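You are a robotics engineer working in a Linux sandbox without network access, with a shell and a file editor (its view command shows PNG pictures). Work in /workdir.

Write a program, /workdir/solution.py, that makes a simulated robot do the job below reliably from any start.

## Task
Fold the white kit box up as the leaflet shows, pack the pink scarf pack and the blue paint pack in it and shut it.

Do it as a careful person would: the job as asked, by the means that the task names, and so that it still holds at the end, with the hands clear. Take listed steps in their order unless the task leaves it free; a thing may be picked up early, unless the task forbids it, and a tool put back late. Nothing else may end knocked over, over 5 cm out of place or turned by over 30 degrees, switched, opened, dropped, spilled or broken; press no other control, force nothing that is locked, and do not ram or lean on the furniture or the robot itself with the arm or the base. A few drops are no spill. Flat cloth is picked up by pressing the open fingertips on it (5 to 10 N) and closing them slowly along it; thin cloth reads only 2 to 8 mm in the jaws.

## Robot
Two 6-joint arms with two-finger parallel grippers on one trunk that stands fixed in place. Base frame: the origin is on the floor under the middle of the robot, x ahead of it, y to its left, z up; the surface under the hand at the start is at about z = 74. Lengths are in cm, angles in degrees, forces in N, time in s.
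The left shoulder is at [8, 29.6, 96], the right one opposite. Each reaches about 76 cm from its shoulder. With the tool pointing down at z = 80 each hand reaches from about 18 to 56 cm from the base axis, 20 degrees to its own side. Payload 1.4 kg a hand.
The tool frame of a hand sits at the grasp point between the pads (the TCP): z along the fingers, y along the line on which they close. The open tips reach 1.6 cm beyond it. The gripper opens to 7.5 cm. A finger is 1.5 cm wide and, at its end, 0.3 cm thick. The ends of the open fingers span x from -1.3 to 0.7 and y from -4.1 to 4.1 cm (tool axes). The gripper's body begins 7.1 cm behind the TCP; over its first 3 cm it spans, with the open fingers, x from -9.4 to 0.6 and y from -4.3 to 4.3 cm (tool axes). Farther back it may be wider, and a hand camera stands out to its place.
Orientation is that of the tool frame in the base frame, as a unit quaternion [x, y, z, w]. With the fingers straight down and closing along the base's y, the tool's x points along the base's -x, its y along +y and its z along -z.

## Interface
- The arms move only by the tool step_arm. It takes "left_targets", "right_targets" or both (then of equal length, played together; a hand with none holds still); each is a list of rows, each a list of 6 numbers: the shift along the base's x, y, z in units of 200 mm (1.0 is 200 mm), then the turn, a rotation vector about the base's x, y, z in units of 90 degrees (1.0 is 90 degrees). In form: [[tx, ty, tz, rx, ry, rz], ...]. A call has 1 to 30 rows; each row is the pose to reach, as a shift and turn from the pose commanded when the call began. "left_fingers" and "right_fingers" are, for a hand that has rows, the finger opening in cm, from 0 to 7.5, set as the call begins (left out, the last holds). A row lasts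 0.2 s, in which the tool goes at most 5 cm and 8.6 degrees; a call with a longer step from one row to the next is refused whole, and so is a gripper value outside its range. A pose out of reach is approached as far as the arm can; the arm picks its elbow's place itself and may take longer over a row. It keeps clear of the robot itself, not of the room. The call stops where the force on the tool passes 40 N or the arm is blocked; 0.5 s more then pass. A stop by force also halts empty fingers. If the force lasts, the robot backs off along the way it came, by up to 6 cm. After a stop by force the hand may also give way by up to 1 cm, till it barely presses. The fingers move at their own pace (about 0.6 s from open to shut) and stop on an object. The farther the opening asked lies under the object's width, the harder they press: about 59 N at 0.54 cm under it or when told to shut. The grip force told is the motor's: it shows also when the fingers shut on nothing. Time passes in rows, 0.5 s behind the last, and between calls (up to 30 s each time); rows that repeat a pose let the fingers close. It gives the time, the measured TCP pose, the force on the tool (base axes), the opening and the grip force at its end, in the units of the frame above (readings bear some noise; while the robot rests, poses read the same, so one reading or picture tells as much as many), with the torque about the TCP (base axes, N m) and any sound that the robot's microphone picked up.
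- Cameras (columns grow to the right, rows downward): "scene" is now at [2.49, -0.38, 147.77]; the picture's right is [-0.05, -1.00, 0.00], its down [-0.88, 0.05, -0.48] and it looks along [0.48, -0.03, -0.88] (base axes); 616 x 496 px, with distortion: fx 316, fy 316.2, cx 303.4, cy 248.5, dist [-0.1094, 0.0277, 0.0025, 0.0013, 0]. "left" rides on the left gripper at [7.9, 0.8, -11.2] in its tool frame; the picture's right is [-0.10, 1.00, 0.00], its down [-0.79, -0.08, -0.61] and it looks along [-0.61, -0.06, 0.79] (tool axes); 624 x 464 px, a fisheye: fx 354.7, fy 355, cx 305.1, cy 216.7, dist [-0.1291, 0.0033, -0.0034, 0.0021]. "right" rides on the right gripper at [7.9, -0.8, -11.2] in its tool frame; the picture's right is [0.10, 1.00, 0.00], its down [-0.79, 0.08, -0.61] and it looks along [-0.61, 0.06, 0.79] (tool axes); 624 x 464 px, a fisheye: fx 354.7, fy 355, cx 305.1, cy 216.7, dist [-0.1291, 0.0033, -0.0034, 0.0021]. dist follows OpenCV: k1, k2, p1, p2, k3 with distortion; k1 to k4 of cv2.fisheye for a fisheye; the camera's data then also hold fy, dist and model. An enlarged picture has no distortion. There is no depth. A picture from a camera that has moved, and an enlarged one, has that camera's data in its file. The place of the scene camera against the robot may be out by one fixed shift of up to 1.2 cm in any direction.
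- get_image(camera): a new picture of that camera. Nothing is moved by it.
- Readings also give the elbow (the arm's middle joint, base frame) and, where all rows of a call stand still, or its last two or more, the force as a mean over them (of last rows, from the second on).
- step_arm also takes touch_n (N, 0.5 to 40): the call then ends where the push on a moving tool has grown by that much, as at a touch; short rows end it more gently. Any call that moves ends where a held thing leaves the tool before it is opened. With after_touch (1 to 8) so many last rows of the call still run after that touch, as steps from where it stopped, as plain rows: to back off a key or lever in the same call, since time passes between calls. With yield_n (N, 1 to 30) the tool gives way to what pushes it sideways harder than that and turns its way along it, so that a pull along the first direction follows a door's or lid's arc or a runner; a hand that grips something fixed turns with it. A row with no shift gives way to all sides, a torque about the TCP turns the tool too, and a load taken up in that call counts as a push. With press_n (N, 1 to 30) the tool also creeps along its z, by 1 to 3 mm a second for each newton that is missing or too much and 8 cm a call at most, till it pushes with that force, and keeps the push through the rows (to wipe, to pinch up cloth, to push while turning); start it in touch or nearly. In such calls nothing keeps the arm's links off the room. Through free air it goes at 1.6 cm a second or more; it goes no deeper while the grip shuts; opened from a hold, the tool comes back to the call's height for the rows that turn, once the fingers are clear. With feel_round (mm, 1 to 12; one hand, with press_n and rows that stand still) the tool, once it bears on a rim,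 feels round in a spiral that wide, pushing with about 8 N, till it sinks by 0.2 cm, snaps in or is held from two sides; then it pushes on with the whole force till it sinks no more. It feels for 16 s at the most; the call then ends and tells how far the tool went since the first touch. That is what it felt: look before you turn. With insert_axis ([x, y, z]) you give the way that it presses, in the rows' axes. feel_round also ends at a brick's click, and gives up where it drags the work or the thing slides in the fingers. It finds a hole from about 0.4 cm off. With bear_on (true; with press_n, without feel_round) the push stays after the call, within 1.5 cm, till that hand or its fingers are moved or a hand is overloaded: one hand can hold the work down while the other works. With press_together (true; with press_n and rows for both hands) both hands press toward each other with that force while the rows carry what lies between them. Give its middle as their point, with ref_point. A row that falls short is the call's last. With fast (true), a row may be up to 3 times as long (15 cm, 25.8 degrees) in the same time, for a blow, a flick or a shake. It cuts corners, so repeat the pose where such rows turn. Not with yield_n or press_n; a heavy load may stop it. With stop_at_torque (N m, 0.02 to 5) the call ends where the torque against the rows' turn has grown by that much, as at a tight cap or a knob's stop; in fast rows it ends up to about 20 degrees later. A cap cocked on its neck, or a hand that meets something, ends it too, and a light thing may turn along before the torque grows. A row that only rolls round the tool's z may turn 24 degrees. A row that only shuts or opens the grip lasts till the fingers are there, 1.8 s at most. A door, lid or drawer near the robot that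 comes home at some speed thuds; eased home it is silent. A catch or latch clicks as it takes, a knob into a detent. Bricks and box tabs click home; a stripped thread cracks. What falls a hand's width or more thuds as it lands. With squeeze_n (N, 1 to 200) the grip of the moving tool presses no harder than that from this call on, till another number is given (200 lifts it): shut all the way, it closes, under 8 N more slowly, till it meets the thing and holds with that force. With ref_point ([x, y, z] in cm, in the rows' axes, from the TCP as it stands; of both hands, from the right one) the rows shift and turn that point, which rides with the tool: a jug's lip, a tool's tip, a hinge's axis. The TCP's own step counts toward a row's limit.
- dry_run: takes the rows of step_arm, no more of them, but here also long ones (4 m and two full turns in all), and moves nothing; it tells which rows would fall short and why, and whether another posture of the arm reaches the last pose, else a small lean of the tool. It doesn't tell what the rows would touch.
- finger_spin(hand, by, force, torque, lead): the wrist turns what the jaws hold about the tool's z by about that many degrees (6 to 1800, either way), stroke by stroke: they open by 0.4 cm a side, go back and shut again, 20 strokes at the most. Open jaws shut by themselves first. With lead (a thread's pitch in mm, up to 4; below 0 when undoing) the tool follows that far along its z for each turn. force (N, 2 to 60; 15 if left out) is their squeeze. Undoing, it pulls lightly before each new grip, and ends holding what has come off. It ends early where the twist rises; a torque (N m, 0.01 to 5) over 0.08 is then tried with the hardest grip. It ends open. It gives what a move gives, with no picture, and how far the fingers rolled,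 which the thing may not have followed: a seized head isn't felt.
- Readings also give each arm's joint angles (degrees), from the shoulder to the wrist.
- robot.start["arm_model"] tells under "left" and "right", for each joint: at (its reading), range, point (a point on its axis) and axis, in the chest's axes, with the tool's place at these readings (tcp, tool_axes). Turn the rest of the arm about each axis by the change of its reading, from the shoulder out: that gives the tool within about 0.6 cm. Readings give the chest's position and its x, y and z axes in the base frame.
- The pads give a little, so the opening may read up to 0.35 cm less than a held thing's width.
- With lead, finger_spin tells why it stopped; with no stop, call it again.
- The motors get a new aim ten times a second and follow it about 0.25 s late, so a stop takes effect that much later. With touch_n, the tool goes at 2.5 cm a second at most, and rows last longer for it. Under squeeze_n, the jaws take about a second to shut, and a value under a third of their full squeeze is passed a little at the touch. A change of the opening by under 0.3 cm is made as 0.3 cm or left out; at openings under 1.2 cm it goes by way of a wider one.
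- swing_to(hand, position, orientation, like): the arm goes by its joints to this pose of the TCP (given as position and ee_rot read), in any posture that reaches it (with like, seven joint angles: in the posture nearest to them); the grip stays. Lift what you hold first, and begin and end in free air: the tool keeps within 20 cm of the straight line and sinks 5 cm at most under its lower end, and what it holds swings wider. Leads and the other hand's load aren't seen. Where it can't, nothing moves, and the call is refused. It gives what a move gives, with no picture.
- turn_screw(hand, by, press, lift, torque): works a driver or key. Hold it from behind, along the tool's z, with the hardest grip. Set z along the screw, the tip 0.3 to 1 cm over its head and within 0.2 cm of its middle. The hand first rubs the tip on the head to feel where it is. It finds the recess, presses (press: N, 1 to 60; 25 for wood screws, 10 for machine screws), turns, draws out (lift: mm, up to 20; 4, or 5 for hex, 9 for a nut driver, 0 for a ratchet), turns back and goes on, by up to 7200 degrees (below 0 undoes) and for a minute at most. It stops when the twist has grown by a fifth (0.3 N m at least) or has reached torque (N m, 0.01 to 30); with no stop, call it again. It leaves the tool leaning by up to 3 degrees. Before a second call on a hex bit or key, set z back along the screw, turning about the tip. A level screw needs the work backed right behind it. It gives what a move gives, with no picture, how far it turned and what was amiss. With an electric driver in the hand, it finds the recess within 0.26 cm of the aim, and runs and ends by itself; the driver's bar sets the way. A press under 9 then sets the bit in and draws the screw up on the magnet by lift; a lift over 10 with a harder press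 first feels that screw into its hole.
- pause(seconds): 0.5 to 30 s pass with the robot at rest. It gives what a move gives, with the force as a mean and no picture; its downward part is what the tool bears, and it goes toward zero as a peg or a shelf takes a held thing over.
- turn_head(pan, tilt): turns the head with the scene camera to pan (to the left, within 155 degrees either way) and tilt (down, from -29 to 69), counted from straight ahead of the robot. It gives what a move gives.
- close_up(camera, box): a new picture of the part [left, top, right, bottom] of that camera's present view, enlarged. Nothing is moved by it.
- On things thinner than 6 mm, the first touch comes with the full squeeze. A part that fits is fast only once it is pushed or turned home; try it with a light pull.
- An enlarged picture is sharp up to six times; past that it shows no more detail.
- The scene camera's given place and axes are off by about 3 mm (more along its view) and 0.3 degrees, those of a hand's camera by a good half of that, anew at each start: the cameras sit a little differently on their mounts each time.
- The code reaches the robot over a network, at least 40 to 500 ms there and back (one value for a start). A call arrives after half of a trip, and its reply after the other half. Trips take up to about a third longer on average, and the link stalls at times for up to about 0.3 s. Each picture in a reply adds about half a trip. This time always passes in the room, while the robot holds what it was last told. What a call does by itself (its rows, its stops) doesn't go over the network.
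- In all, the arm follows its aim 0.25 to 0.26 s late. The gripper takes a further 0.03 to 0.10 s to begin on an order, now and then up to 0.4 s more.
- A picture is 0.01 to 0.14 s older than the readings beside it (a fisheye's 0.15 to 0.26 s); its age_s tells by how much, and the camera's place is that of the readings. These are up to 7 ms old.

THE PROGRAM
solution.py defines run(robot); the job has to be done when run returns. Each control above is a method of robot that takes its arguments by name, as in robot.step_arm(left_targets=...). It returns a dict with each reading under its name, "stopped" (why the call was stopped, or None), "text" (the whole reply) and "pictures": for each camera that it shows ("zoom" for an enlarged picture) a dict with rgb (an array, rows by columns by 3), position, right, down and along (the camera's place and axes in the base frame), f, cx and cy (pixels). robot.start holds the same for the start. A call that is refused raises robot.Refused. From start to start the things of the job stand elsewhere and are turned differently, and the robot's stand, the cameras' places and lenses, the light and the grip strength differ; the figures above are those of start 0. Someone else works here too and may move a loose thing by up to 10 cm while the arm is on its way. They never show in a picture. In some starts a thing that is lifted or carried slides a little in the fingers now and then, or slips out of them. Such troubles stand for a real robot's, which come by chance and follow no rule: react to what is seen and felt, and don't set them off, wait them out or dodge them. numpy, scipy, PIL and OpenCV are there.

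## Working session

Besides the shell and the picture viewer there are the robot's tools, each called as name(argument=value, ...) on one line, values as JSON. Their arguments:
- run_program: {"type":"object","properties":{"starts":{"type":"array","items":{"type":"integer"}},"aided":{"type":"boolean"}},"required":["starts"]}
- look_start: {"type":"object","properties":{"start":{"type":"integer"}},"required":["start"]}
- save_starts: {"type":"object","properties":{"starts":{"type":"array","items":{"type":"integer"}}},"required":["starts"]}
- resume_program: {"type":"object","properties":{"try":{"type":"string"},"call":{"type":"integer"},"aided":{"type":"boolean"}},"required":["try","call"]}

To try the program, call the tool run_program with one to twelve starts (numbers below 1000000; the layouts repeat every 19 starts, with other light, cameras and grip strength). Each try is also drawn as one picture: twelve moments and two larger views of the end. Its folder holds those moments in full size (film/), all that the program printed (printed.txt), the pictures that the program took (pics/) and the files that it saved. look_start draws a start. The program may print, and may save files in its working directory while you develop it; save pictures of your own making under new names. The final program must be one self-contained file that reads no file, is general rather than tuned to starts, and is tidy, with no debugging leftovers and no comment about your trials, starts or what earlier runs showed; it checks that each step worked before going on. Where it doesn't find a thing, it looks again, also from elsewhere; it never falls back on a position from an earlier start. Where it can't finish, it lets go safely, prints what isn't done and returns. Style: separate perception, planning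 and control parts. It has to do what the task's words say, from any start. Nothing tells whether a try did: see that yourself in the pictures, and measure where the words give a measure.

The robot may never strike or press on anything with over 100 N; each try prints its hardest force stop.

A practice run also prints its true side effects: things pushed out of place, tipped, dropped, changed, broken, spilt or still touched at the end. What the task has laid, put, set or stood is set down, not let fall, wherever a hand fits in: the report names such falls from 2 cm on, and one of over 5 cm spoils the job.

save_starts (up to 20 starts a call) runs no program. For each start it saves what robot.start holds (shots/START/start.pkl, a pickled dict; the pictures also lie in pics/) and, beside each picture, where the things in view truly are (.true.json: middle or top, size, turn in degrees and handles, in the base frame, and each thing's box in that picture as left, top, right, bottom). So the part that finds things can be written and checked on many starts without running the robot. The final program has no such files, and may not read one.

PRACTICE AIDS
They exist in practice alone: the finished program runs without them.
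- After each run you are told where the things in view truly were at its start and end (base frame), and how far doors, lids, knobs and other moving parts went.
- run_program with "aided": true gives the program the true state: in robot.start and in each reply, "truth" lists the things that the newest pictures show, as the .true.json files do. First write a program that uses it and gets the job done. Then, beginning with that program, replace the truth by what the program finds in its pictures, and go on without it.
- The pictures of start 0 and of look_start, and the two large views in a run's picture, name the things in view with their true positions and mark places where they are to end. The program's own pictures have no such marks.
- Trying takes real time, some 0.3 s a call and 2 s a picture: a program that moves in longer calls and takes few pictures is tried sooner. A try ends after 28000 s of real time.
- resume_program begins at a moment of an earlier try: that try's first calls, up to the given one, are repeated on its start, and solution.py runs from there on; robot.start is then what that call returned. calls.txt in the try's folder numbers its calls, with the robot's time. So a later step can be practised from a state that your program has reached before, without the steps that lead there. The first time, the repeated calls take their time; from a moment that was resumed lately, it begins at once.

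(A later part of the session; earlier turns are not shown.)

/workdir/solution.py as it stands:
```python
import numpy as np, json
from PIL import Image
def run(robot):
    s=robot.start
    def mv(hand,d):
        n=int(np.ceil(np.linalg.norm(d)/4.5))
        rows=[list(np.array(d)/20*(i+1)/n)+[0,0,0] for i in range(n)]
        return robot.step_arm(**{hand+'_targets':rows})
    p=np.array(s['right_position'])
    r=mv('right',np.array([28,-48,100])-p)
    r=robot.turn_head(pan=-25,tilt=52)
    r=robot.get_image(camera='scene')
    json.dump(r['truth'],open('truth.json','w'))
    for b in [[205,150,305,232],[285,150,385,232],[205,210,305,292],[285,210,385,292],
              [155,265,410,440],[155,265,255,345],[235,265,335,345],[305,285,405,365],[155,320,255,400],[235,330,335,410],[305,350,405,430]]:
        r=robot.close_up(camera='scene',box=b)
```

View /tmp/a.png

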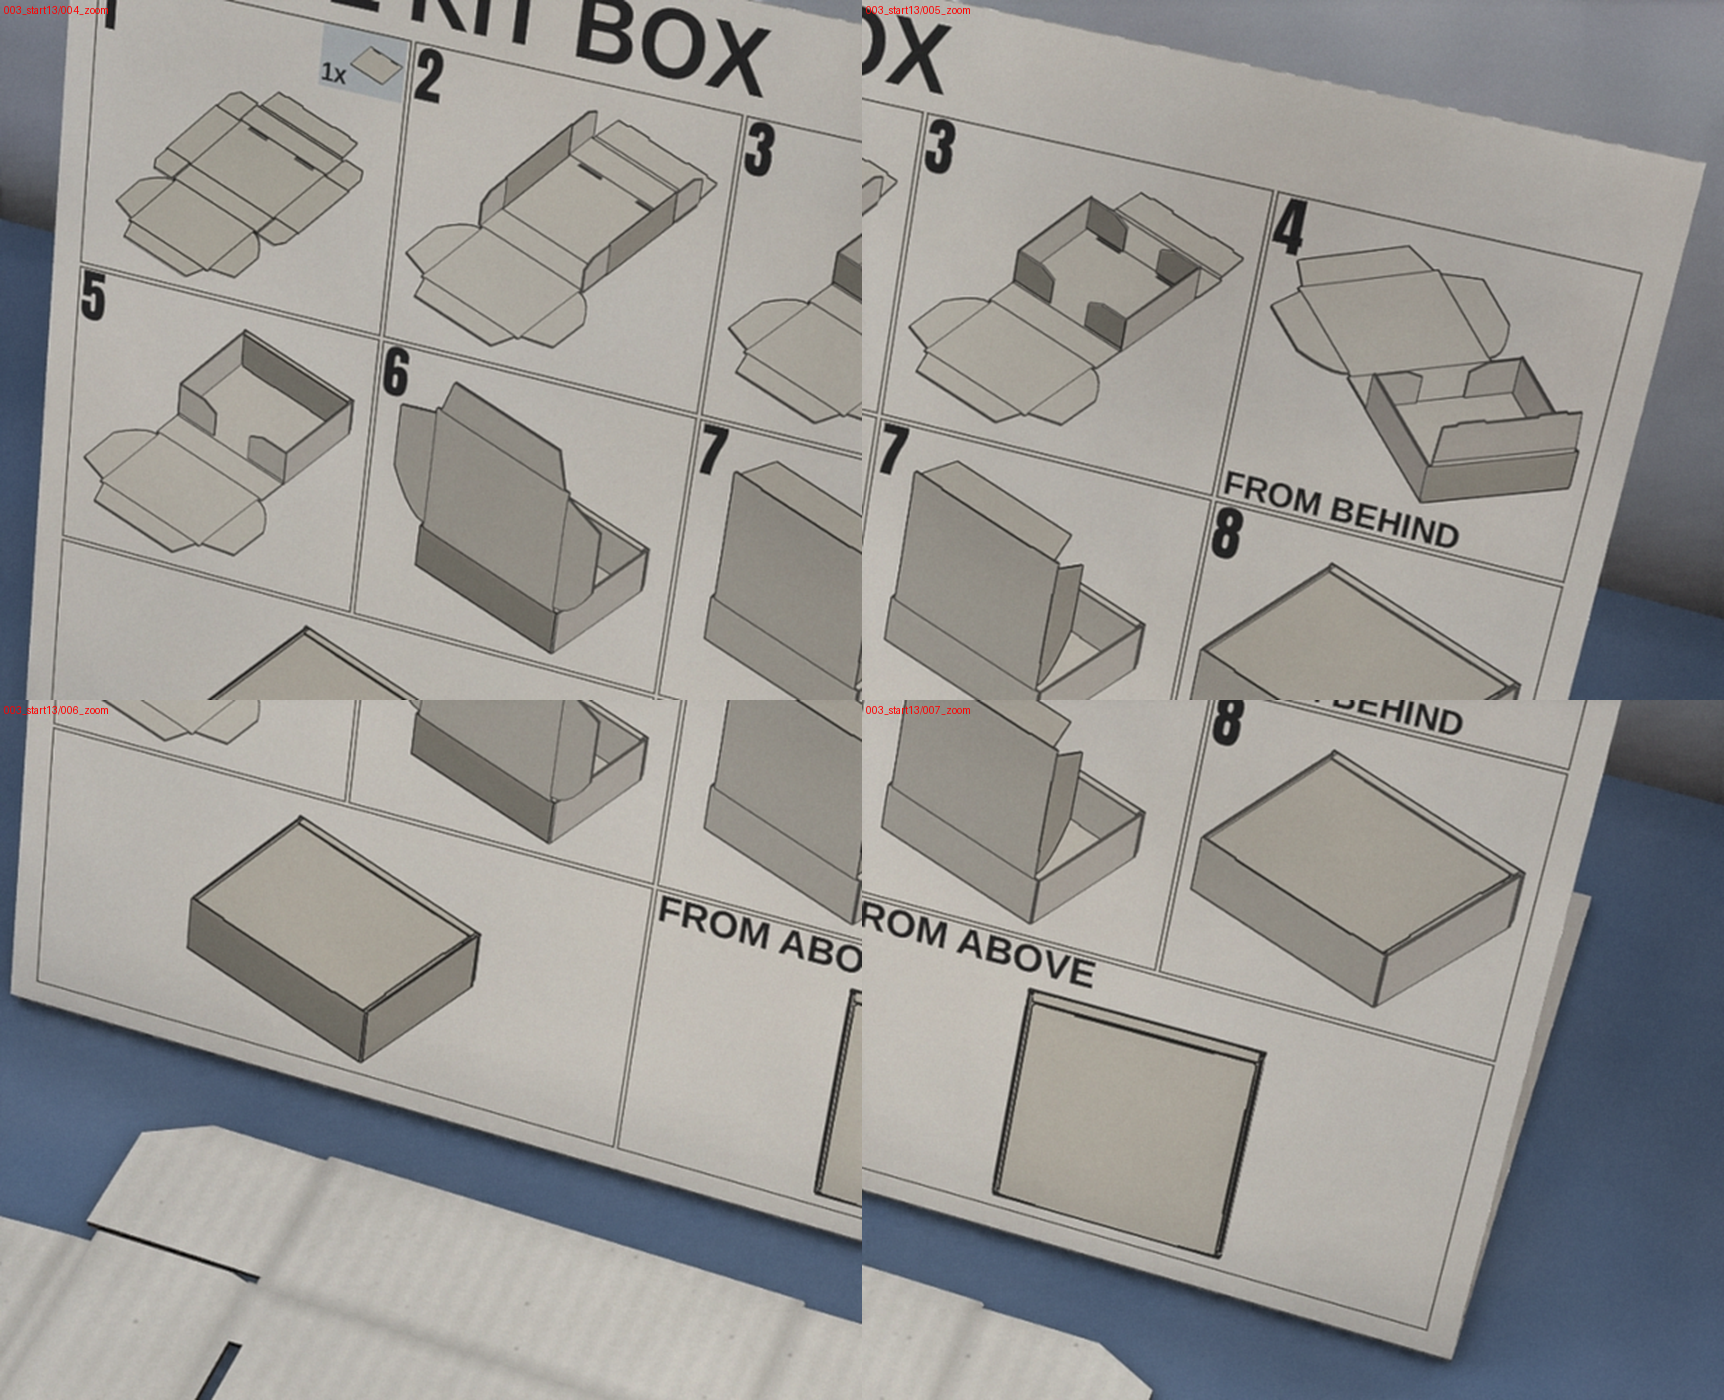

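View /tmp/b.png

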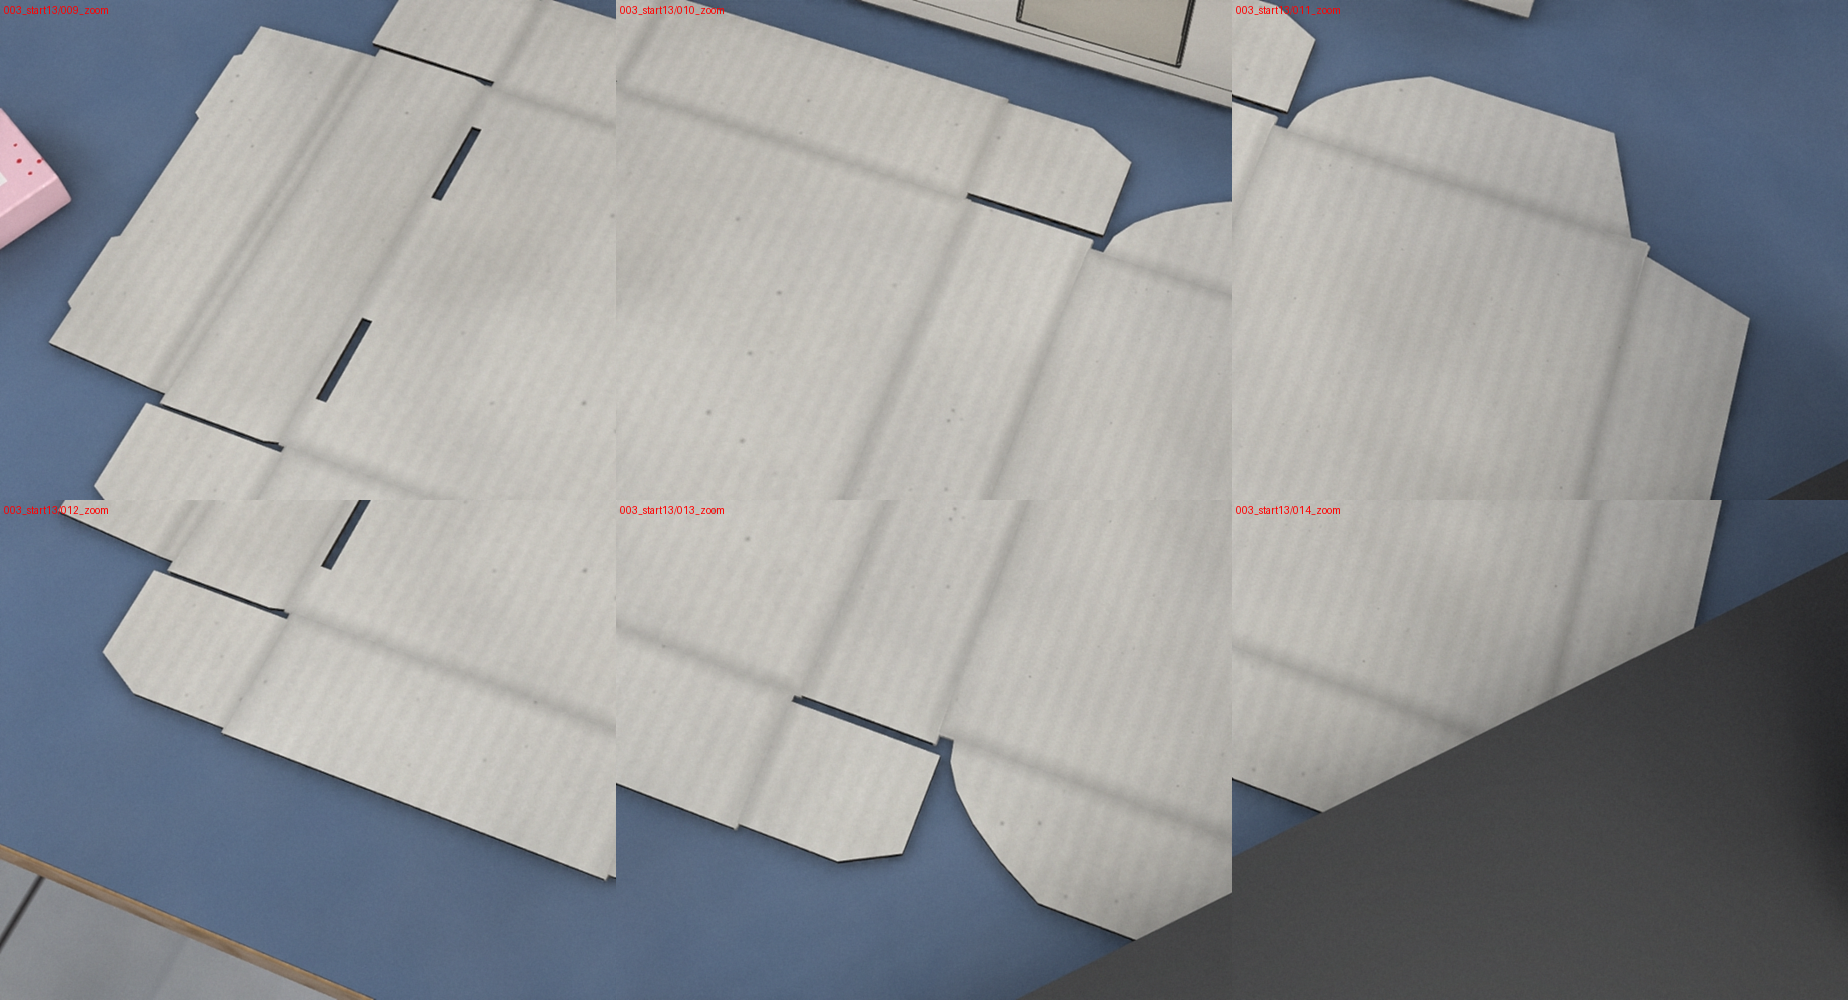

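```bash
cd /workdir; cat > tools/geo.py <<'E'
import json,numpy as np,cv2
from PIL import Image,ImageDraw
from collections import defaultdict
acc=defaultdict(list)
for i in range(19):
    T={}
    for c in ['scene','left','right']:
        for t in json.load(open(f'shots/{i}/pics/000_{c}.true.json'))['things']:
            T[t['name']]=t
    b=T['white kit box']
    # u: toward front wall ; v = z x u
    a=np.radians(b['yaw']-90)
    pts=[np.array(T[n]['centre'][:2]) for n in ['white kit box front wall','white kit box back wall'] if n in T]
    if 'white kit box lid' in T and 'white kit box front wall' in T:
        d=np.array(T['white kit box front wall']['centre'][:2])-np.array(T['white kit box lid']['centre'][:2]); a=np.arctan2(d[1],d[0])
    R=np.array([[np.cos(a),np.sin(a)],[-np.sin(a),np.cos(a)]])
    c=np.array(b['centre'][:2])
    for n,t in T.items():
        if n.startswith('white'):
            for k in ['centre','pivot','top']:
                if k in t: acc[n,k].append(R@(np.array(t[k][:2])-c))
            if 'handles' in t: acc[n,'h'].append(R@(np.array(t['handles'][0][:2])-c))
        if 'leaflet' in n: print(i,t, R@(np.array(t['centre'][:2])-c), t['yaw']-b['yaw'])
        if 'pack' in n: acc[n,'c'].append(R@(np.array(t['centre'][:2])-c))
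for k in sorted(acc): print(k,np.round(np.mean(acc[k],0),2),np.round(np.std(acc[k],0),2),len(acc[k]))
print(np.round(acc['pink scarf pack','c'],1));print(np.round(acc['blue paint pack','c'],1))
S=36
a=np.radians(45.3);c=np.array([43.2,-8.0])
U,V=np.meshgrid(np.arange(-34*S,21*S)/S,-np.arange(-16*S,16*S)/S)
P=np.stack([c[0]+U*np.cos(a)-V*np.sin(a),c[1]+U*np.sin(a)+V*np.cos(a),U*0+74.27],-1)
out=np.zeros(U.shape+(3,),np.uint8)
for n in range(8,15):
    j=json.load(open(f'runs/003_start13/pics/{n:03d}_zoom.json'));im=np.array(Image.open(f'runs/003_start13/pics/{n:03d}_zoom.png').convert('RGB'))
    d=P-np.array(j['position']);z=d@np.array(j['along'])
    x=(d@np.array(j['right'])/z*j['f']+j['cx']).astype('f4');y=(d@np.array(j['down'])/z*j['f']+j['cy']).astype('f4')
    m=(x>1)&(y>1)&(x<im.shape[1]-2)&(y<im.shape[0]-2)
    out[m]=cv2.remap(im,x,y,cv2.INTER_CUBIC)[m]
Image.fromarray(out).save('/tmp/rect_plain.png')
I=Image.fromarray(out);D=ImageDraw.Draw(I)
for u in range(-34,21):
    for v in range(-16,16):
        x=(u+34)*S;y=(16-v)*S
        r=2 if u%5==0 and v%5==0 else 1
        D.ellipse([x-r,y-r,x+r,y+r],fill=(255,0,0))
        if u%5==0 and v%5==0: D.text((x+3,y),f'{u},{v}',fill=(200,0,0))
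I.save('/tmp/rect.png')
E
python3 tools/geo.py
```

```text
1 {'name': 'kit box leaflet', 'centre': [51.0, -28.3, 87.3], 'size': [42.0, 19.3, 26.5], 'yaw': -131.0, 'tilt': 0, 'foot_top_z': [74.0, 100.5], 'box': [-20, 54, 347, 449]} [-15.33717591 -27.5922278 ] -283.0
2 {'name': 'kit box leaflet', 'centre': [47.5, -31.2, 87.3], 'size': [42.0, 19.3, 26.5], 'yaw': -130.0, 'tilt': 0, 'foot_top_z': [74.0, 100.5], 'box': [-14, -10, 368, 453]} [ -1.62850548 -23.07028326] -270.0
3 {'name': 'kit box leaflet', 'centre': [46.4, -44.2, 87.3], 'size': [42.0, 19.3, 26.5], 'yaw': -140.0, 'tilt': 0, 'foot_top_z': [74.0, 100.5], 'box': [-15, -9, 297, 479]} [ -4.62388985 -29.45962733] -257.0
5 {'name': 'kit box leaflet', 'centre': [40.1, -41.6, 87.3], 'size': [42.0, 19.3, 26.5], 'yaw': -125.0, 'tilt': 0, 'foot_top_z': [74.0, 100.5], 'box': [-18, -42, 273, 424]} [-26.55375201 -25.68653839] -278.0
9 {'name': 'kit box leaflet', 'centre': [53.7, -37.6, 87.3], 'size': [42.0, 19.3, 26.5], 'yaw': -139.0, 'tilt': 0, 'foot_top_z': [74.0, 100.5], 'box': [-24, 48, 319, 482]} [  2.34870892 -37.13332151] -265.0
11 {'name': 'kit box leaflet', 'centre': [45.9, -38.6, 87.3], 'size': [42.0, 19.3, 26.5], 'yaw': -142.0, 'tilt': 0, 'foot_top_z': [74.0, 100.5], 'box': [-18, -12, 281, 427]} [ -6.71624013 -25.75639956] -272.0
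15 {'name': 'kit box leaflet', 'centre': [58.8, -29.3, 87.3], 'size': [42.0, 19.3, 26.5], 'yaw': -128.0, 'tilt': 0, 'foot_top_z': [74.0, 100.5], 'box': [1, 71, 384, 448]} [ -2.91547552 -31.70851625] -277.0
('blue paint pack', 'c') [31.97 -5.52] [ 6.2  10.65] 19
('pink scarf pack', 'c') [26.29  3.88] [ 4.93 12.95] 19
('white kit box', 'centre') [0. 0.] [0. 0.] 19
('white kit box back wall', 'centre') [-10.73   0.  ] [0.04 0.06] 19
('white kit box back wall', 'pivot') [-8.16 -0.01] [0.04 0.05] 19
('white kit box front wall', 'centre') [ 1.072e+01 -1.000e-02] [0.04 0.04] 19
('white kit box front wall', 'pivot') [8.15 0.01] [0.03 0.04] 19
('white kit box inner wall', 'centre') [1.646e+01 1.000e-02] [0.02 0.04] 8
('white kit box inner wall', 'h') [18.17  0.  ] [0.03 0.05] 8
('white kit box inner wall', 'pivot') [13.93  0.  ] [0.03 0.04] 8
('white kit box inside', 'top') [-0.17 -0.01] [0.04 0.04] 19
('white kit box left back ear', 'centre') [-10.67 -11.2 ] [0.05 0.05] 19
('white kit box left back ear', 'h') [-12.88 -10.18] [0.03 0.04] 19
('white kit box left back ear', 'pivot') [ -7.82 -11.27] [0.04 0.05] 19
('white kit box left front ear', 'centre') [ 10.76 -11.21] [0.05 0.04] 14
('white kit box left front ear', 'h') [ 13.01 -10.18] [0.03 0.05] 14
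('white kit box left front ear', 'pivot') [  7.83 -11.27] [0.05 0.04] 14
('white kit box left lid wing', 'centre') [-21.26 -10.18] [0.04 0.06] 17
('white kit box left lid wing', 'h') [-22.44 -11.7 ] [0.03 0.05] 17
('white kit box left lid wing', 'pivot') [-20.93  -8.21] [0.05 0.05] 17
('white kit box left side', 'centre') [ 1.000e-02 -1.122e+01] [0.05 0.04] 18
('white kit box left side', 'pivot') [ 0.01 -8.65] [0.04 0.03] 18
('white kit box lid', 'centre') [-2.091e+01 -1.000e-02] [0.04 0.04] 19
('white kit box lid', 'pivot') [-13.26  -0.02] [0.03 0.04] 19
('white kit box lid flap', 'centre') [-30.65  -0.04] [0.02 0.07] 4
('white kit box lid flap', 'h') [-32.04  -0.06] [0.05 0.06] 4
('white kit box lid flap', 'pivot') [-28.56  -0.04] [0.04 0.05] 4
('white kit box right back ear', 'centre') [-10.68  11.19] [0.04 0.04] 19
('white kit box right back ear', 'h') [-12.87  10.77] [0.03 0.05] 19
('white kit box right back ear', 'pivot') [-7.83 11.26] [0.04 0.04] 19
('white kit box right front ear', 'centre') [10.74 11.2 ] [0.03 0.04] 14
('white kit box right front ear', 'h') [13.  10.8] [0.04 0.04] 14
('white kit box right front ear', 'pivot') [ 7.8  11.29] [0.03 0.04] 14
('white kit box right lid wing', 'centre') [-21.26  10.17] [0.04 0.04] 14
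('white kit box right lid wing', 'h') [-22.44  11.68] [0.05 0.05] 14
('white kit box right lid wing', 'pivot') [-20.95   8.2 ] [0.03 0.05] 14
('white kit box right side', 'centre') [1.000e-02 1.121e+01] [0.03 0.04] 19
('white kit box right side', 'pivot') [-0.02  8.65] [0.03 0.04] 19
('white kit box wall top', 'centre') [1.361e+01 1.000e-02] [0.04 0.04] 18
('white kit box wall top', 'pivot') [13.26 -0.  ] [0.04 0.04] 18
[[ 25.1  17.7]
 [ 24.7 -14.5]
 [ 25.9   8.7]
 [ 20.3  16.6]
 [ 23.   13. ]
 [ 29.5  -5.9]
 [ 27.6  22.4]
 [ 23.7  16.4]
 [ 30.3  11. ]
 [ 22.1 -10.6]
 [ 25.8 -12.6]
 [ 35.    6.6]
 [ 27.    7.4]
 [ 26.4   6.3]
 [ 29.  -15.2]
 [ 34.3  -2. ]
 [ 14.6 -20.5]
 [ 33.4  11.6]
 [ 21.7  17.3]]
[[ 35.    0.8]
 [ 14.4 -29. ]
 [ 29.4 -11.4]
 [ 34.8   7. ]
 [ 34.6   4.3]
 [ 24.5 -20.2]
 [ 34.2  13.1]
 [ 40.6   2. ]
 [ 29.6  -1.9]
 [ 37.3  -9.8]
 [ 38.1 -10.7]
 [ 29.4  -8.9]
 [ 33.9 -17.6]
 [ 37.   -0.3]
 [ 26.4   4.6]
 [ 24.5 -19.3]
 [ 29.2  -9.8]
 [ 36.1  -1.5]
 [ 38.1   3.9]]
```

View /tmp/rect.png

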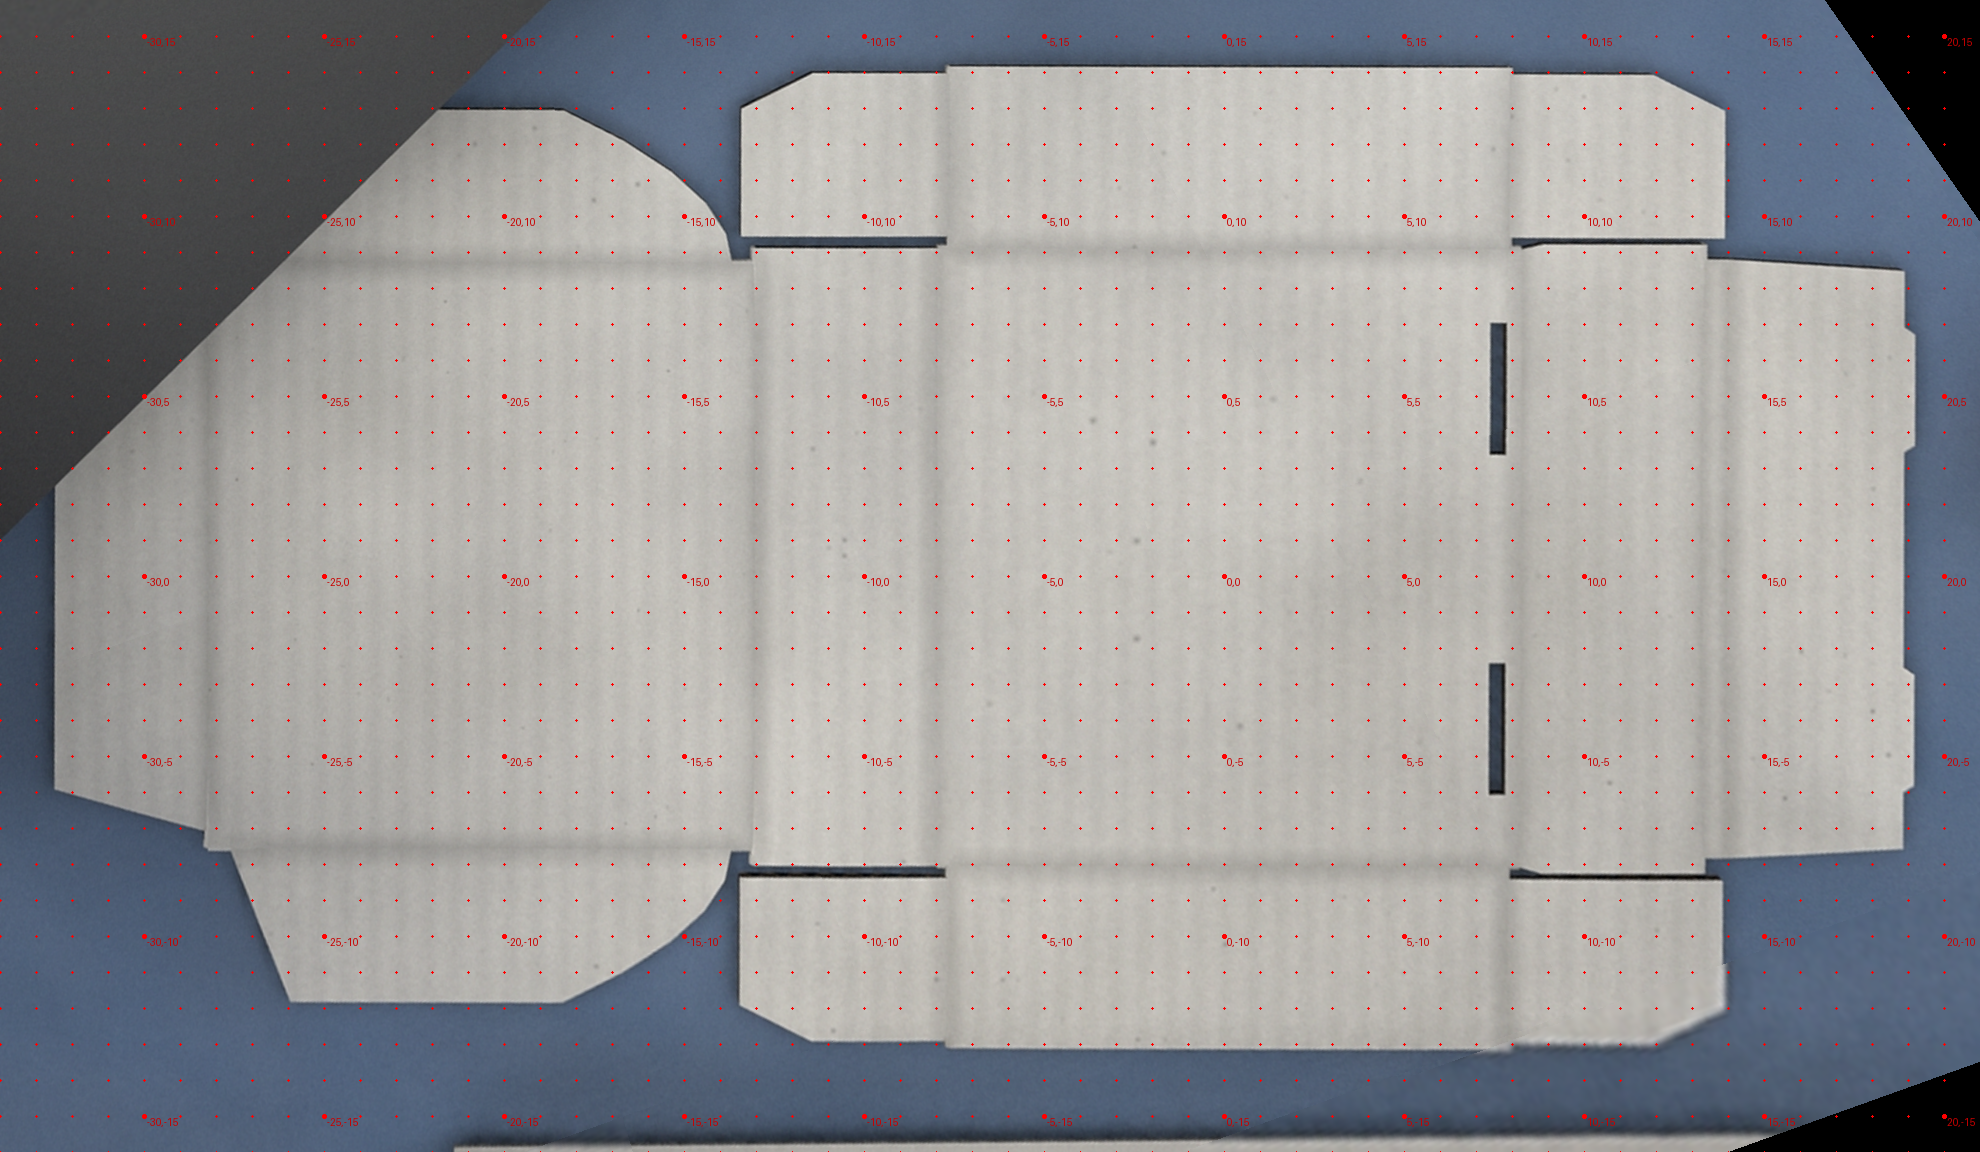

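```bash
cd /workdir; python3 -m pip list 2>/dev/null | head -40; cat > tools/top.py <<'E'
import json,pickle,numpy as np,cv2
from PIL import Image,ImageDraw
def project(p,P):
    d=P-np.array(p['position']);z=d@np.array(p['along']);x=d@np.array(p['right'])/z;y=d@np.array(p['down'])/z
    if p.get('model')=='radial':
        k1,k2,p1,p2,k3=p['dist'];r2=x*x+y*y;s=1+k1*r2+k2*r2*r2+k3*r2**3
        x,y=x*s+2*p1*x*y+p2*(r2+2*x*x),y*s+p1*(r2+2*y*y)+2*p2*x*y
    return x*p['f']+p['cx'],y*p.get('fy',p['f'])+p['cy']
S=3.6
W=Image.new('RGB',(5*396,4*432))
for i in range(19):
    s=pickle.load(open(f'shots/{i}/start.pkl','rb'));p=s['pictures']['scene']
    Y,X=np.meshgrid(55-np.arange(396)/S,110-np.arange(432)/S)
    x,y=project(p,np.stack([X,Y,X*0+74],-1))
    im=Image.fromarray(cv2.remap(p['rgb'],x.astype('f4'),y.astype('f4'),cv2.INTER_LINEAR))
    D=ImageDraw.Draw(im);D.text((3,3),str(i),fill=(255,0,0))
    for a in range(0,110,10):
        for b in range(-50,51,10):
            u,v=(55-b)*S,(110-a)*S;r=2 if b==0 and a%50==0 else 0.7;D.ellipse([u-r,v-r,u+r,v+r],fill=(255,0,0))
    W.paste(im,((i%5)*396,(i//5)*432))
W.save('/tmp/a.png')
E
python3 tools/top.py
```

```text
(no output)
```

View /tmp/a.png

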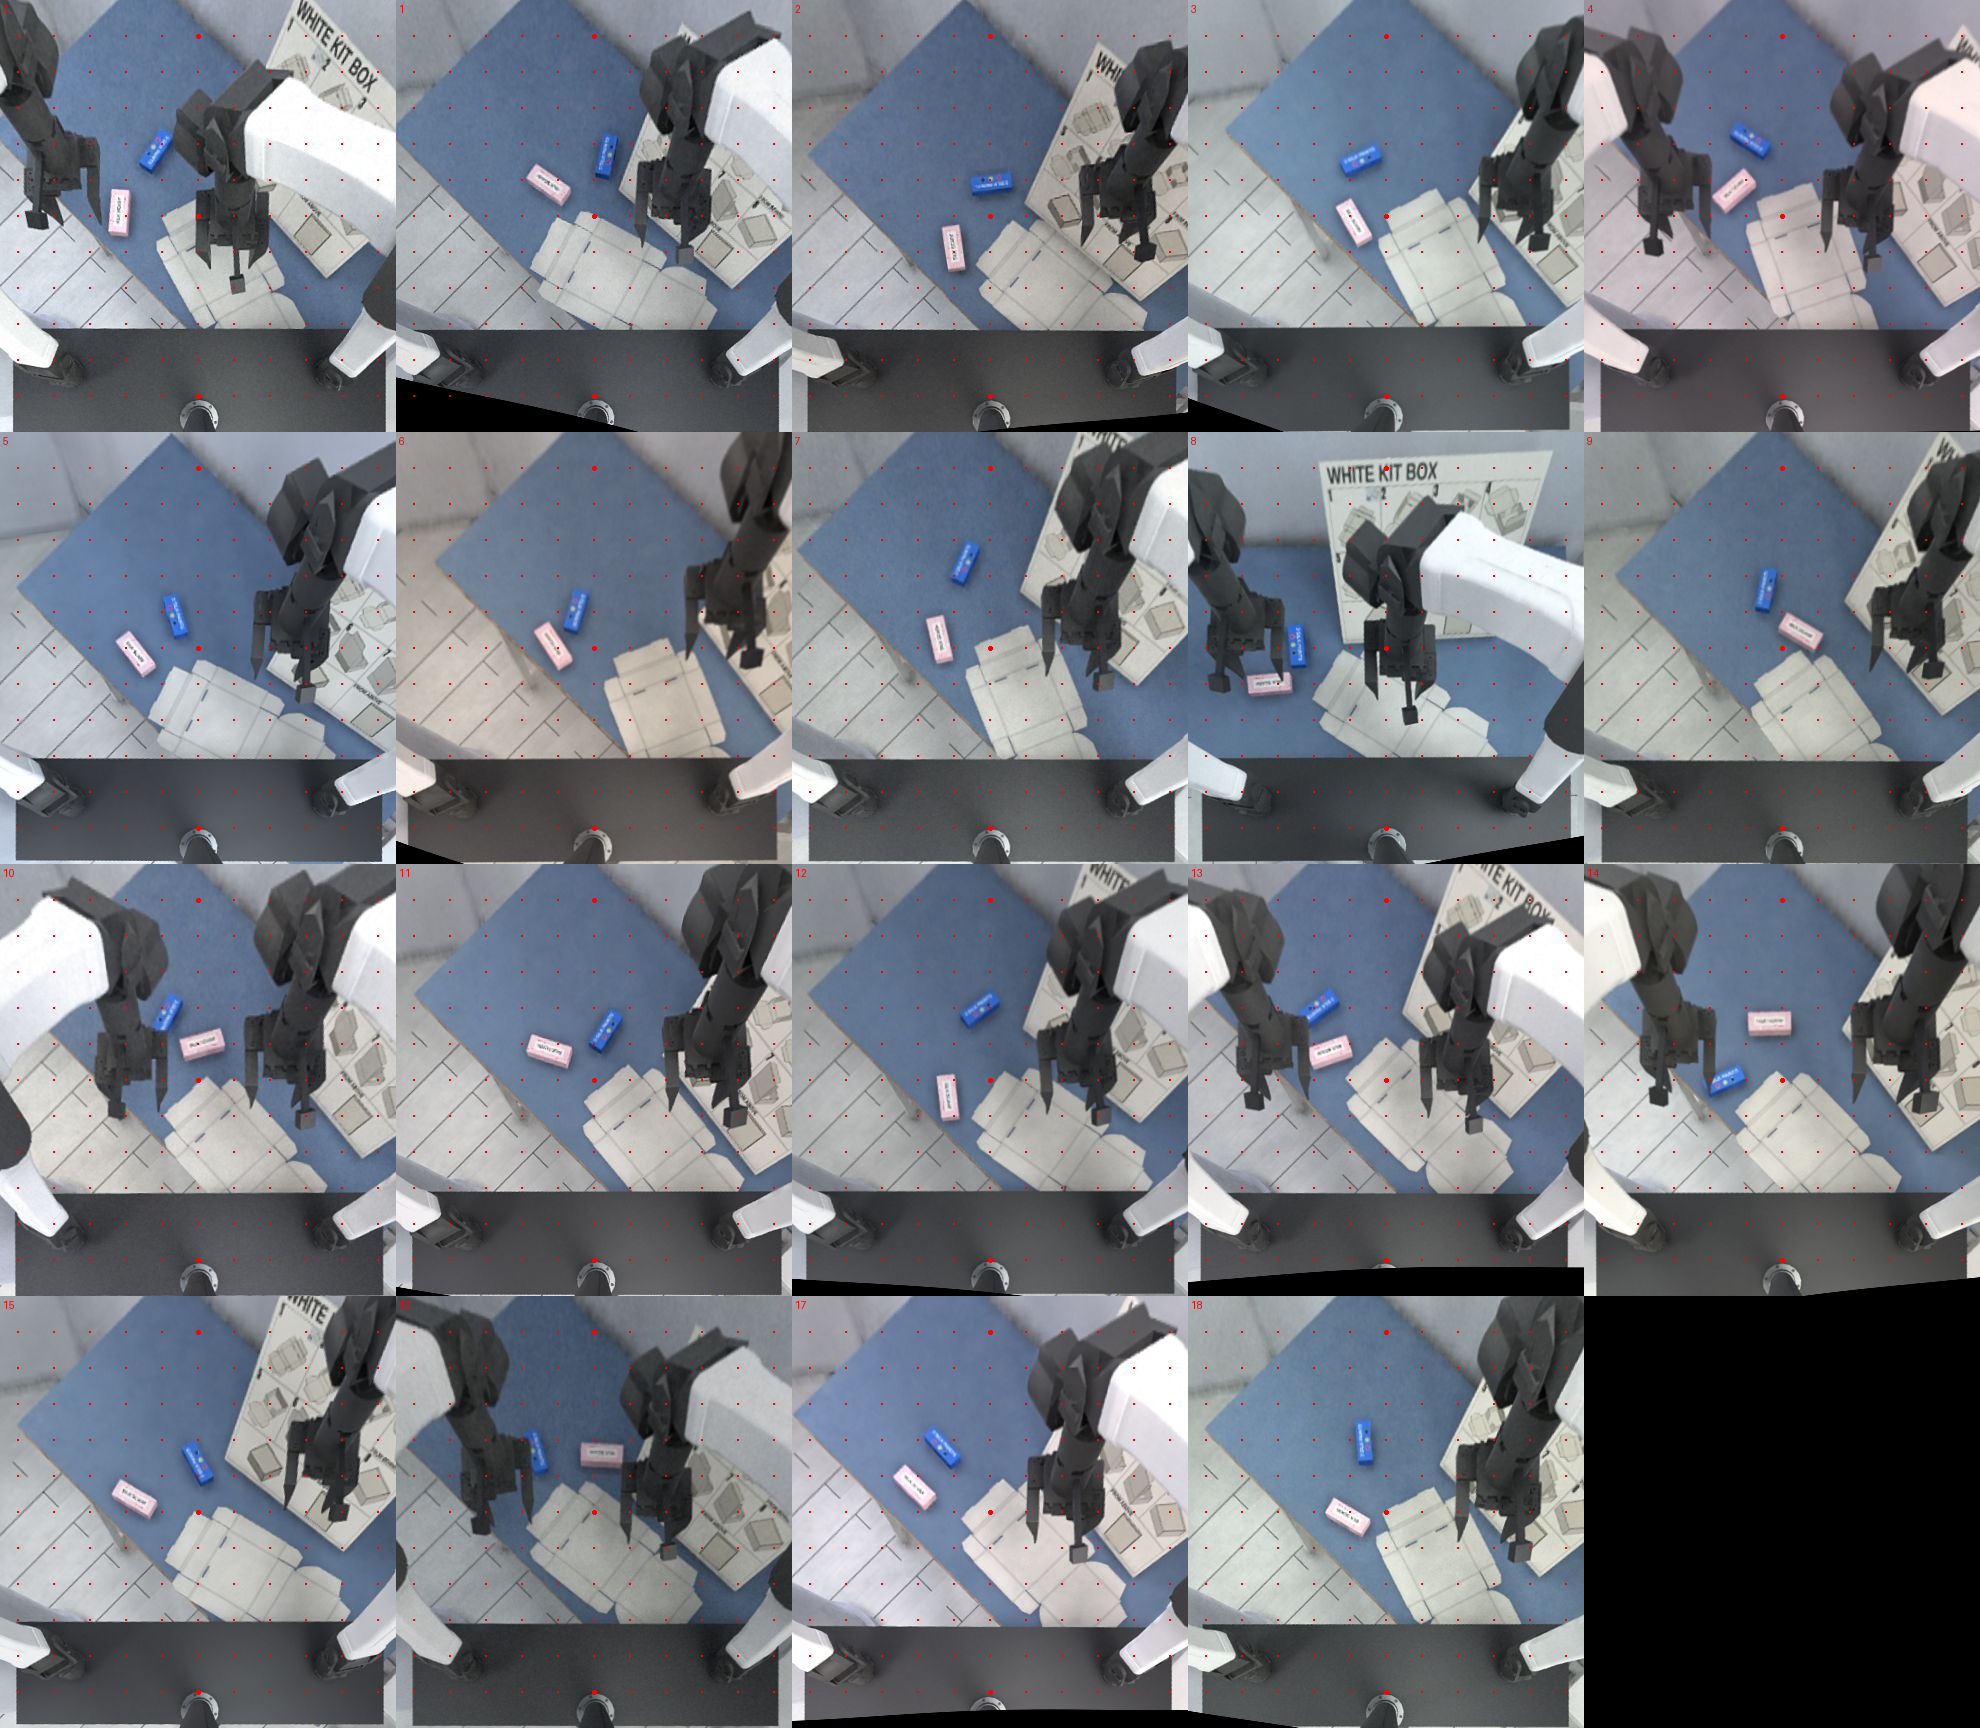

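```bash
cd /workdir; cat > tools/kin.py <<'E'
import numpy as np
from scipy.spatial.transform import Rotation as Rot
def fk_model(m,q):
    R=np.eye(3);t=np.zeros(3)
    for a,p,q0,qq in zip(m['axis'],m['point'],m['at'],q):
        a=np.array(a,float)
        if np.linalg.norm(a)<.5: continue
        r=Rot.from_rotvec(a/np.linalg.norm(a)*np.radians(qq-q0)).as_matrix();p=np.array(p)
        t=R@(p-r@p)+t;R=R@r
    return R@np.array(m['tcp'])+t+[0,0,96],R@np.array(m['tool_axes']).T
if __name__=='__main__':
    import pickle
    for i in [0,13,5]:
        s=pickle.load(open(f'shots/{i}/start.pkl','rb'))
        for h in ['left','right']:
            m=s['arm_model'][h];P=np.array(m['point']);A=np.array(m['axis']);T=np.array(m['tool_axes']).T
            W=P[6]+A[6]*((P[5]-P[6])@A[6])
            print(h,m['at'],'L1',np.linalg.norm(P[3]-P[1]).round(2),'L2',np.linalg.norm(P[4]-P[3]).round(2),'L3',np.linalg.norm(W-P[4]).round(2),'W',(T.T@(W-m['tcp'])).round(2),'sh',np.linalg.norm((P[1]-P[0])[:2]).round(2))
            el=lambda d:np.degrees(np.arctan2(d[2],np.hypot(*d[:2])))
            print('   el1',el(P[3]-P[1])+m['at'][1],'el2',el(P[4]-P[3])+m['at'][1]+m['at'][3],'az',np.degrees(np.arctan2(*(W-P[0])[[1,0]])))
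E
python3 tools/kin.py
```

```text
left [10.39, 17.34, 0.0, 91.13, 71.49, 90.04, 10.47] L1 26.4 L2 25.22 L3 7.4 W [ -4.4    0.   -16.62] sh 2.0
   el1 89.99803066910673 el2 103.76138785260068 az -10.386658556868657
right [44.47, 17.89, 0.0, 90.32, 71.71, 89.96, 44.41] L1 26.39 L2 25.23 L3 7.41 W [ -4.4   -0.   -16.62] sh 2.0
   el1 90.01021589429794 el2 103.77695776679319 az 44.46709405769523
left [17.56, 15.75, 0.0, 93.07, 71.16, 89.65, 17.63] L1 26.4 L2 25.22 L3 7.4 W [ -4.4   -0.   -16.64] sh 2.01
   el1 90.00615599527751 el2 103.76973819584755 az -17.56380263376911
right [30.58, 15.07, 0.0, 93.89, 70.87, 89.73, 30.64] L1 26.4 L2 25.23 L3 7.4 W [ -4.4   -0.   -16.63] sh 2.0
   el1 89.99973236389161 el2 103.77449566330851 az 30.577035659749555
left [-36.79, 24.23, 0.0, 81.61, 73.76, 90.56, -36.75] L1 26.4 L2 25.23 L3 7.4 W [-4.400e+00 -1.000e-02 -1.663e+01] sh 2.0
   el1 90.00121229563722 el2 103.77286974895901 az 36.779149344676235
right [27.64, 10.01, 0.0, 93.71, 76.58, 89.85, 27.71] L1 26.4 L2 25.23 L3 7.41 W [ -4.4    0.   -16.63] sh 2.0
   el1 90.00933663726394 el2 103.76542377107968 az 27.637524047676017
```

```bash
cd /workdir; cat > lib0.py <<'E'
import json, pickle, time
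import numpy as np
from scipy.spatial.transform import Rotation as Rot, Slerp
np.set_printoptions(precision=2, suppress=True, linewidth=200)
Z=np.array([0,0,1.])
def unit(v):
    v=np.asarray(v,float); return v/np.linalg.norm(v)
def rot(axis,deg): return Rot.from_rotvec(unit(axis)*np.radians(deg)).as_matrix()
def heading(deg): return np.array([np.cos(np.radians(deg)),np.sin(np.radians(deg)),0.])
def down(yaw=0.,pitch=0.,roll=0.):
    """yaw: heading of the gripper body side (-x tool); pitch>0: tips point forward; roll>0: tips point left"""
    return rot(Z,yaw)@rot([1,0,0],roll)@rot([0,1,0],-pitch)@np.diag([-1.,1,-1])
def ik(side,p,R):
    sg=1 if side=='left' else -1
    W=np.asarray(p)+R@[-4.4,0,-16.63]-[6,30*sg,96]
    az=np.arctan2(W[1],W[0]); r=heading(np.degrees(az)); n=np.cross(Z,r)
    s=R[:,2]@n; d=unit(R[:,2]-s*n)
    e3=np.degrees(np.arctan2(d[2],d@r))
    if e3>90: e3-=360
    x=W@r-2-7.4*(d@r); z=W[2]-7.4*d[2]; L=np.hypot(x,z)
    c=(L*L+26.4**2-25.23**2)/(2*L*26.4)
    if abs(c)>1: return None
    e1=np.arctan2(z,x)+np.arccos(c)
    e2=np.degrees(np.arctan2(z-26.4*np.sin(e1),x-26.4*np.cos(e1))); e1=np.degrees(e1)
    q2=90-e1; q4=103.77-q2-e2; q5=90-q2-q4-e3
    a=np.cross(d,n)
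    rho=np.degrees(np.arctan2(R[:,0]@np.cross(R[:,2],-a),-R[:,0]@a))
    return np.array([-sg*np.degrees(az),q2,q4,q5,90+sg*np.degrees(np.arcsin(s)),-sg*rho])
LO=np.array([-148,-88,2,-88,2,-118.]);HI=np.array([173,118,175,88,178,118.])
def margin(side,p,R):
    q=ik(side,p,R)
    return -99 if q is None else min((q-LO).min(),(HI-q).min())
def project(p,P):
    d=np.asarray(P)-np.array(p['position']);z=d@np.array(p['along']);x=d@np.array(p['right'])/z;y=d@np.array(p['down'])/z
    if p.get('model')=='radial':
        k1,k2,p1,p2,k3=p['dist'];r2=x*x+y*y;s=1+k1*r2+k2*r2*r2+k3*r2**3
        x,y=x*s+2*p1*x*y+p2*(r2+2*x*x),y*s+p1*(r2+2*y*y)+2*p2*x*y
    elif p.get('model')=='fisheye':
        r=np.hypot(x,y)+1e-9;t=np.arctan(r);k=p['dist'];s=t*(1+k[0]*t**2+k[1]*t**4+k[2]*t**6+k[3]*t**8)/r
        x,y=x*s,y*s
    return np.stack([x*p['f']+p['cx'],y*p.get('fy',p['f'])+p['cy']],-1)
class Bot:
    def __init__(s,robot):
        s.robot=robot; s.r=robot.start; s.log=[]; s.n=0; s.cam=None; s.T={}
        s.cmd={h:s.pose(h) for h in ('left','right')}
        s.note(s.r)
    def note(s,r):
        if 'scene' in r.get('pictures',{}): s.cam=r['pictures']['scene']
        for t in r.get('truth',[]) or []: s.T[t['name'].replace('white kit box ','')]=t
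        s.log.append({k:v for k,v in r.items() if k!='pictures'})
        return r
    def call(s,name,**k):
        r=getattr(s.robot,name)(**k); s.n+=1; s.note(r)
        if 'left_position' in r: s.r=r
        return r
    def pose(s,h): return np.array(s.r[h+'_position'],float),Rot.from_quat(s.r[h+'_ee_rot']).as_matrix()
    def force(s,h): return np.array(s.r[h+'_contact_force'])
    def show(s,h,tag=''):
        p,R=s.pose(h);c,C=s.cmd[h]
        print(f'[{s.n}] {tag} {h} p',p,'p-cmd',p-c,'rot',np.degrees(Rot.from_matrix(R@C.T).as_rotvec()),'F',s.force(h),'w',s.r[h+'_gripper_width'],s.r['stopped'] or '', *[l for l in s.r['text'].split('\n') if not l.startswith(('left_','right_','clock','chest','head','left joints','right joints'))])
    def move(s,left=None,right=None,lf=None,rf=None,step=4.,turn=8.,hold=0,**kw):
        paths={h:[s.cmd[h]]+[(np.asarray(p,float),R) for p,R in (w if isinstance(w,list) else [w])] for h,w in (('left',left),('right',right)) if w is not None}
        rows={h:[] for h in paths}
        for i in range(1,len(next(iter(paths.values())))):
            n=1
            for h,P in paths.items():
                n=max(n,int(np.ceil(np.linalg.norm(P[i][0]-P[i-1][0])/step-1e-6)),int(np.ceil(np.degrees(Rot.from_matrix(P[i][1]@P[i-1][1].T).magnitude())/turn-1e-6)))
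            for h,P in paths.items():
                rv=Rot.from_matrix(P[i][1]@P[i-1][1].T).as_rotvec()
                for k in range(1,n+1):
                    rows[h].append((P[i-1][0]+(P[i][0]-P[i-1][0])*k/n,Rot.from_rotvec(rv*k/n).as_matrix()@P[i-1][1]))
        for h in rows: rows[h]+=[rows[h][-1]]*hold
        N=len(next(iter(rows.values())))
        for a in range(0,N,30):
            k=dict(kw)
            for h in rows:
                c,C=s.cmd[h]
                k[h+'_targets']=[[float(x) for x in np.r_[(p-c)/20,Rot.from_matrix(R@C.T).as_rotvec()/(np.pi/2)]] for p,R in rows[h][a:a+30]]
                f=lf if h=='left' else rf
                if f is not None: k[h+'_fingers']=float(f)
            r=s.call('step_arm',**k)
            for h in rows:
                s.cmd[h]=rows[h][a:a+30][-1]
                if r['stopped'] or 'press_n' in kw or any(x.startswith(h+' hand out') for x in r):
                    if 'press_n' not in kw: s.show(h,'STOP')
                    s.cmd[h]=s.pose(h)
            if r['stopped']: break
        return r
    def go(s,h,w,f=None,**kw):
        return s.move(**{h:w,h[0]+'f':f},**kw)
    def rel(s,h,d,f=None,**kw):
        return s.go(h,(s.cmd[h][0]+d,s.cmd[h][1]),f,**kw)
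    def pic(s,c='scene'): return s.call('get_image',camera=c)['pictures'][c]
    def zoom(s,P,half=50,cam='scene'):
        c=s.cam if cam=='scene' else s.pic(cam)
        x,y=project(c,P);H,W=c['rgb'].shape[:2]
        x=np.clip(x,half,W-half);y=np.clip(y,half*.8,H-half*.8)
        return s.call('close_up',camera=cam,box=[int(x-half),int(y-half*.8),int(x+half),int(y+half*.8)])['pictures']['zoom']
    def head(s,pan,tilt):
        s.call('turn_head',pan=pan,tilt=tilt); return s.pic()
    def frame(s):
        b=s.T['white kit box'];a=b['yaw']-90
        return np.r_[b['centre'][:2],74.],a
    def angles(s,tag=''):
        b=s.T['white kit box']
        sh=lambda n:''.join(w[0] for w in n.split()).upper()
        print(f'[{s.n}] {tag} box',b['centre'],b['yaw'],b['tilt'],' '.join(f"{sh(n)}={t['now']:.0f}" for n,t in sorted(s.T.items()) if 'now' in t and abs(t['now'])>.4))
    def save(s): pickle.dump(s.log,open('log.pkl','wb'))
def run(robot):
    b=Bot(robot)
    try: exp(b)
    finally: b.save()
E
cat > tools/mk.sh <<'E'
#!/bin/bash
cd /workdir; cat lib0.py - > solution.py; python3 -m py_compile solution.py
E
chmod +x tools/mk.sh
python3 - <<'E'
from lib0 import *
s=pickle.load(open('shots/5/start.pkl','rb'))
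for h in ['left','right']:
    print(ik(h,s[h+'_position'],Rot.from_quat(s[h+'_ee_rot']).as_matrix()),s[h+'_joint angles'])
print(ik('left',[35,5,112],down(-90,90,0)),ik('left',[35,5,112],down(-90,90,0)@rot(Z,90)),ik('left',[35,5,112],down(-90,90,0)@rot(Z,-90)))
E
tools/mk.sh <<'E'
def exp(b):
    b.move(right=([28,-45,98],down(-10)))
    b.head(5,48)
    # finger shape
    b.move(left=([34,8,105],down(-40,40)),lf=7.5);b.show('left')
    for roll,f in [(0,7.5),(0,0),(90,0),(90,7.5),(-90,0)]:
        b.move(left=([33,0,115],down(-90,90)@rot(Z,roll)@rot([0,1,0],0)),lf=f,hold=4);b.show('left')
        print(b.r['left_joint angles'],ik('left',*b.pose('left')))
        b.zoom(b.pose('left')[0]+[0,6,0],110); b.zoom(b.pose('left')[0]+[0,1,0],45)
    b.pic('left')
E
```

```text
[-36.77  24.2   81.66  73.73  90.55 -36.77] [-36.8, 24.2, 0.0, 81.6, 73.8, 90.6, -36.7]
[27.62  9.96 93.78 76.56 89.84 27.73] [27.6, 10.0, 0.0, 93.7, 76.6, 89.8, 27.7]
[ 16.1   -8.25 125.14 -26.89  16.1   -0.  ] [ 18.79 -14.89 140.81 -35.92  18.79 -90.  ] [ 14.07   4.37 123.55 -37.92  14.07  90.  ]
```

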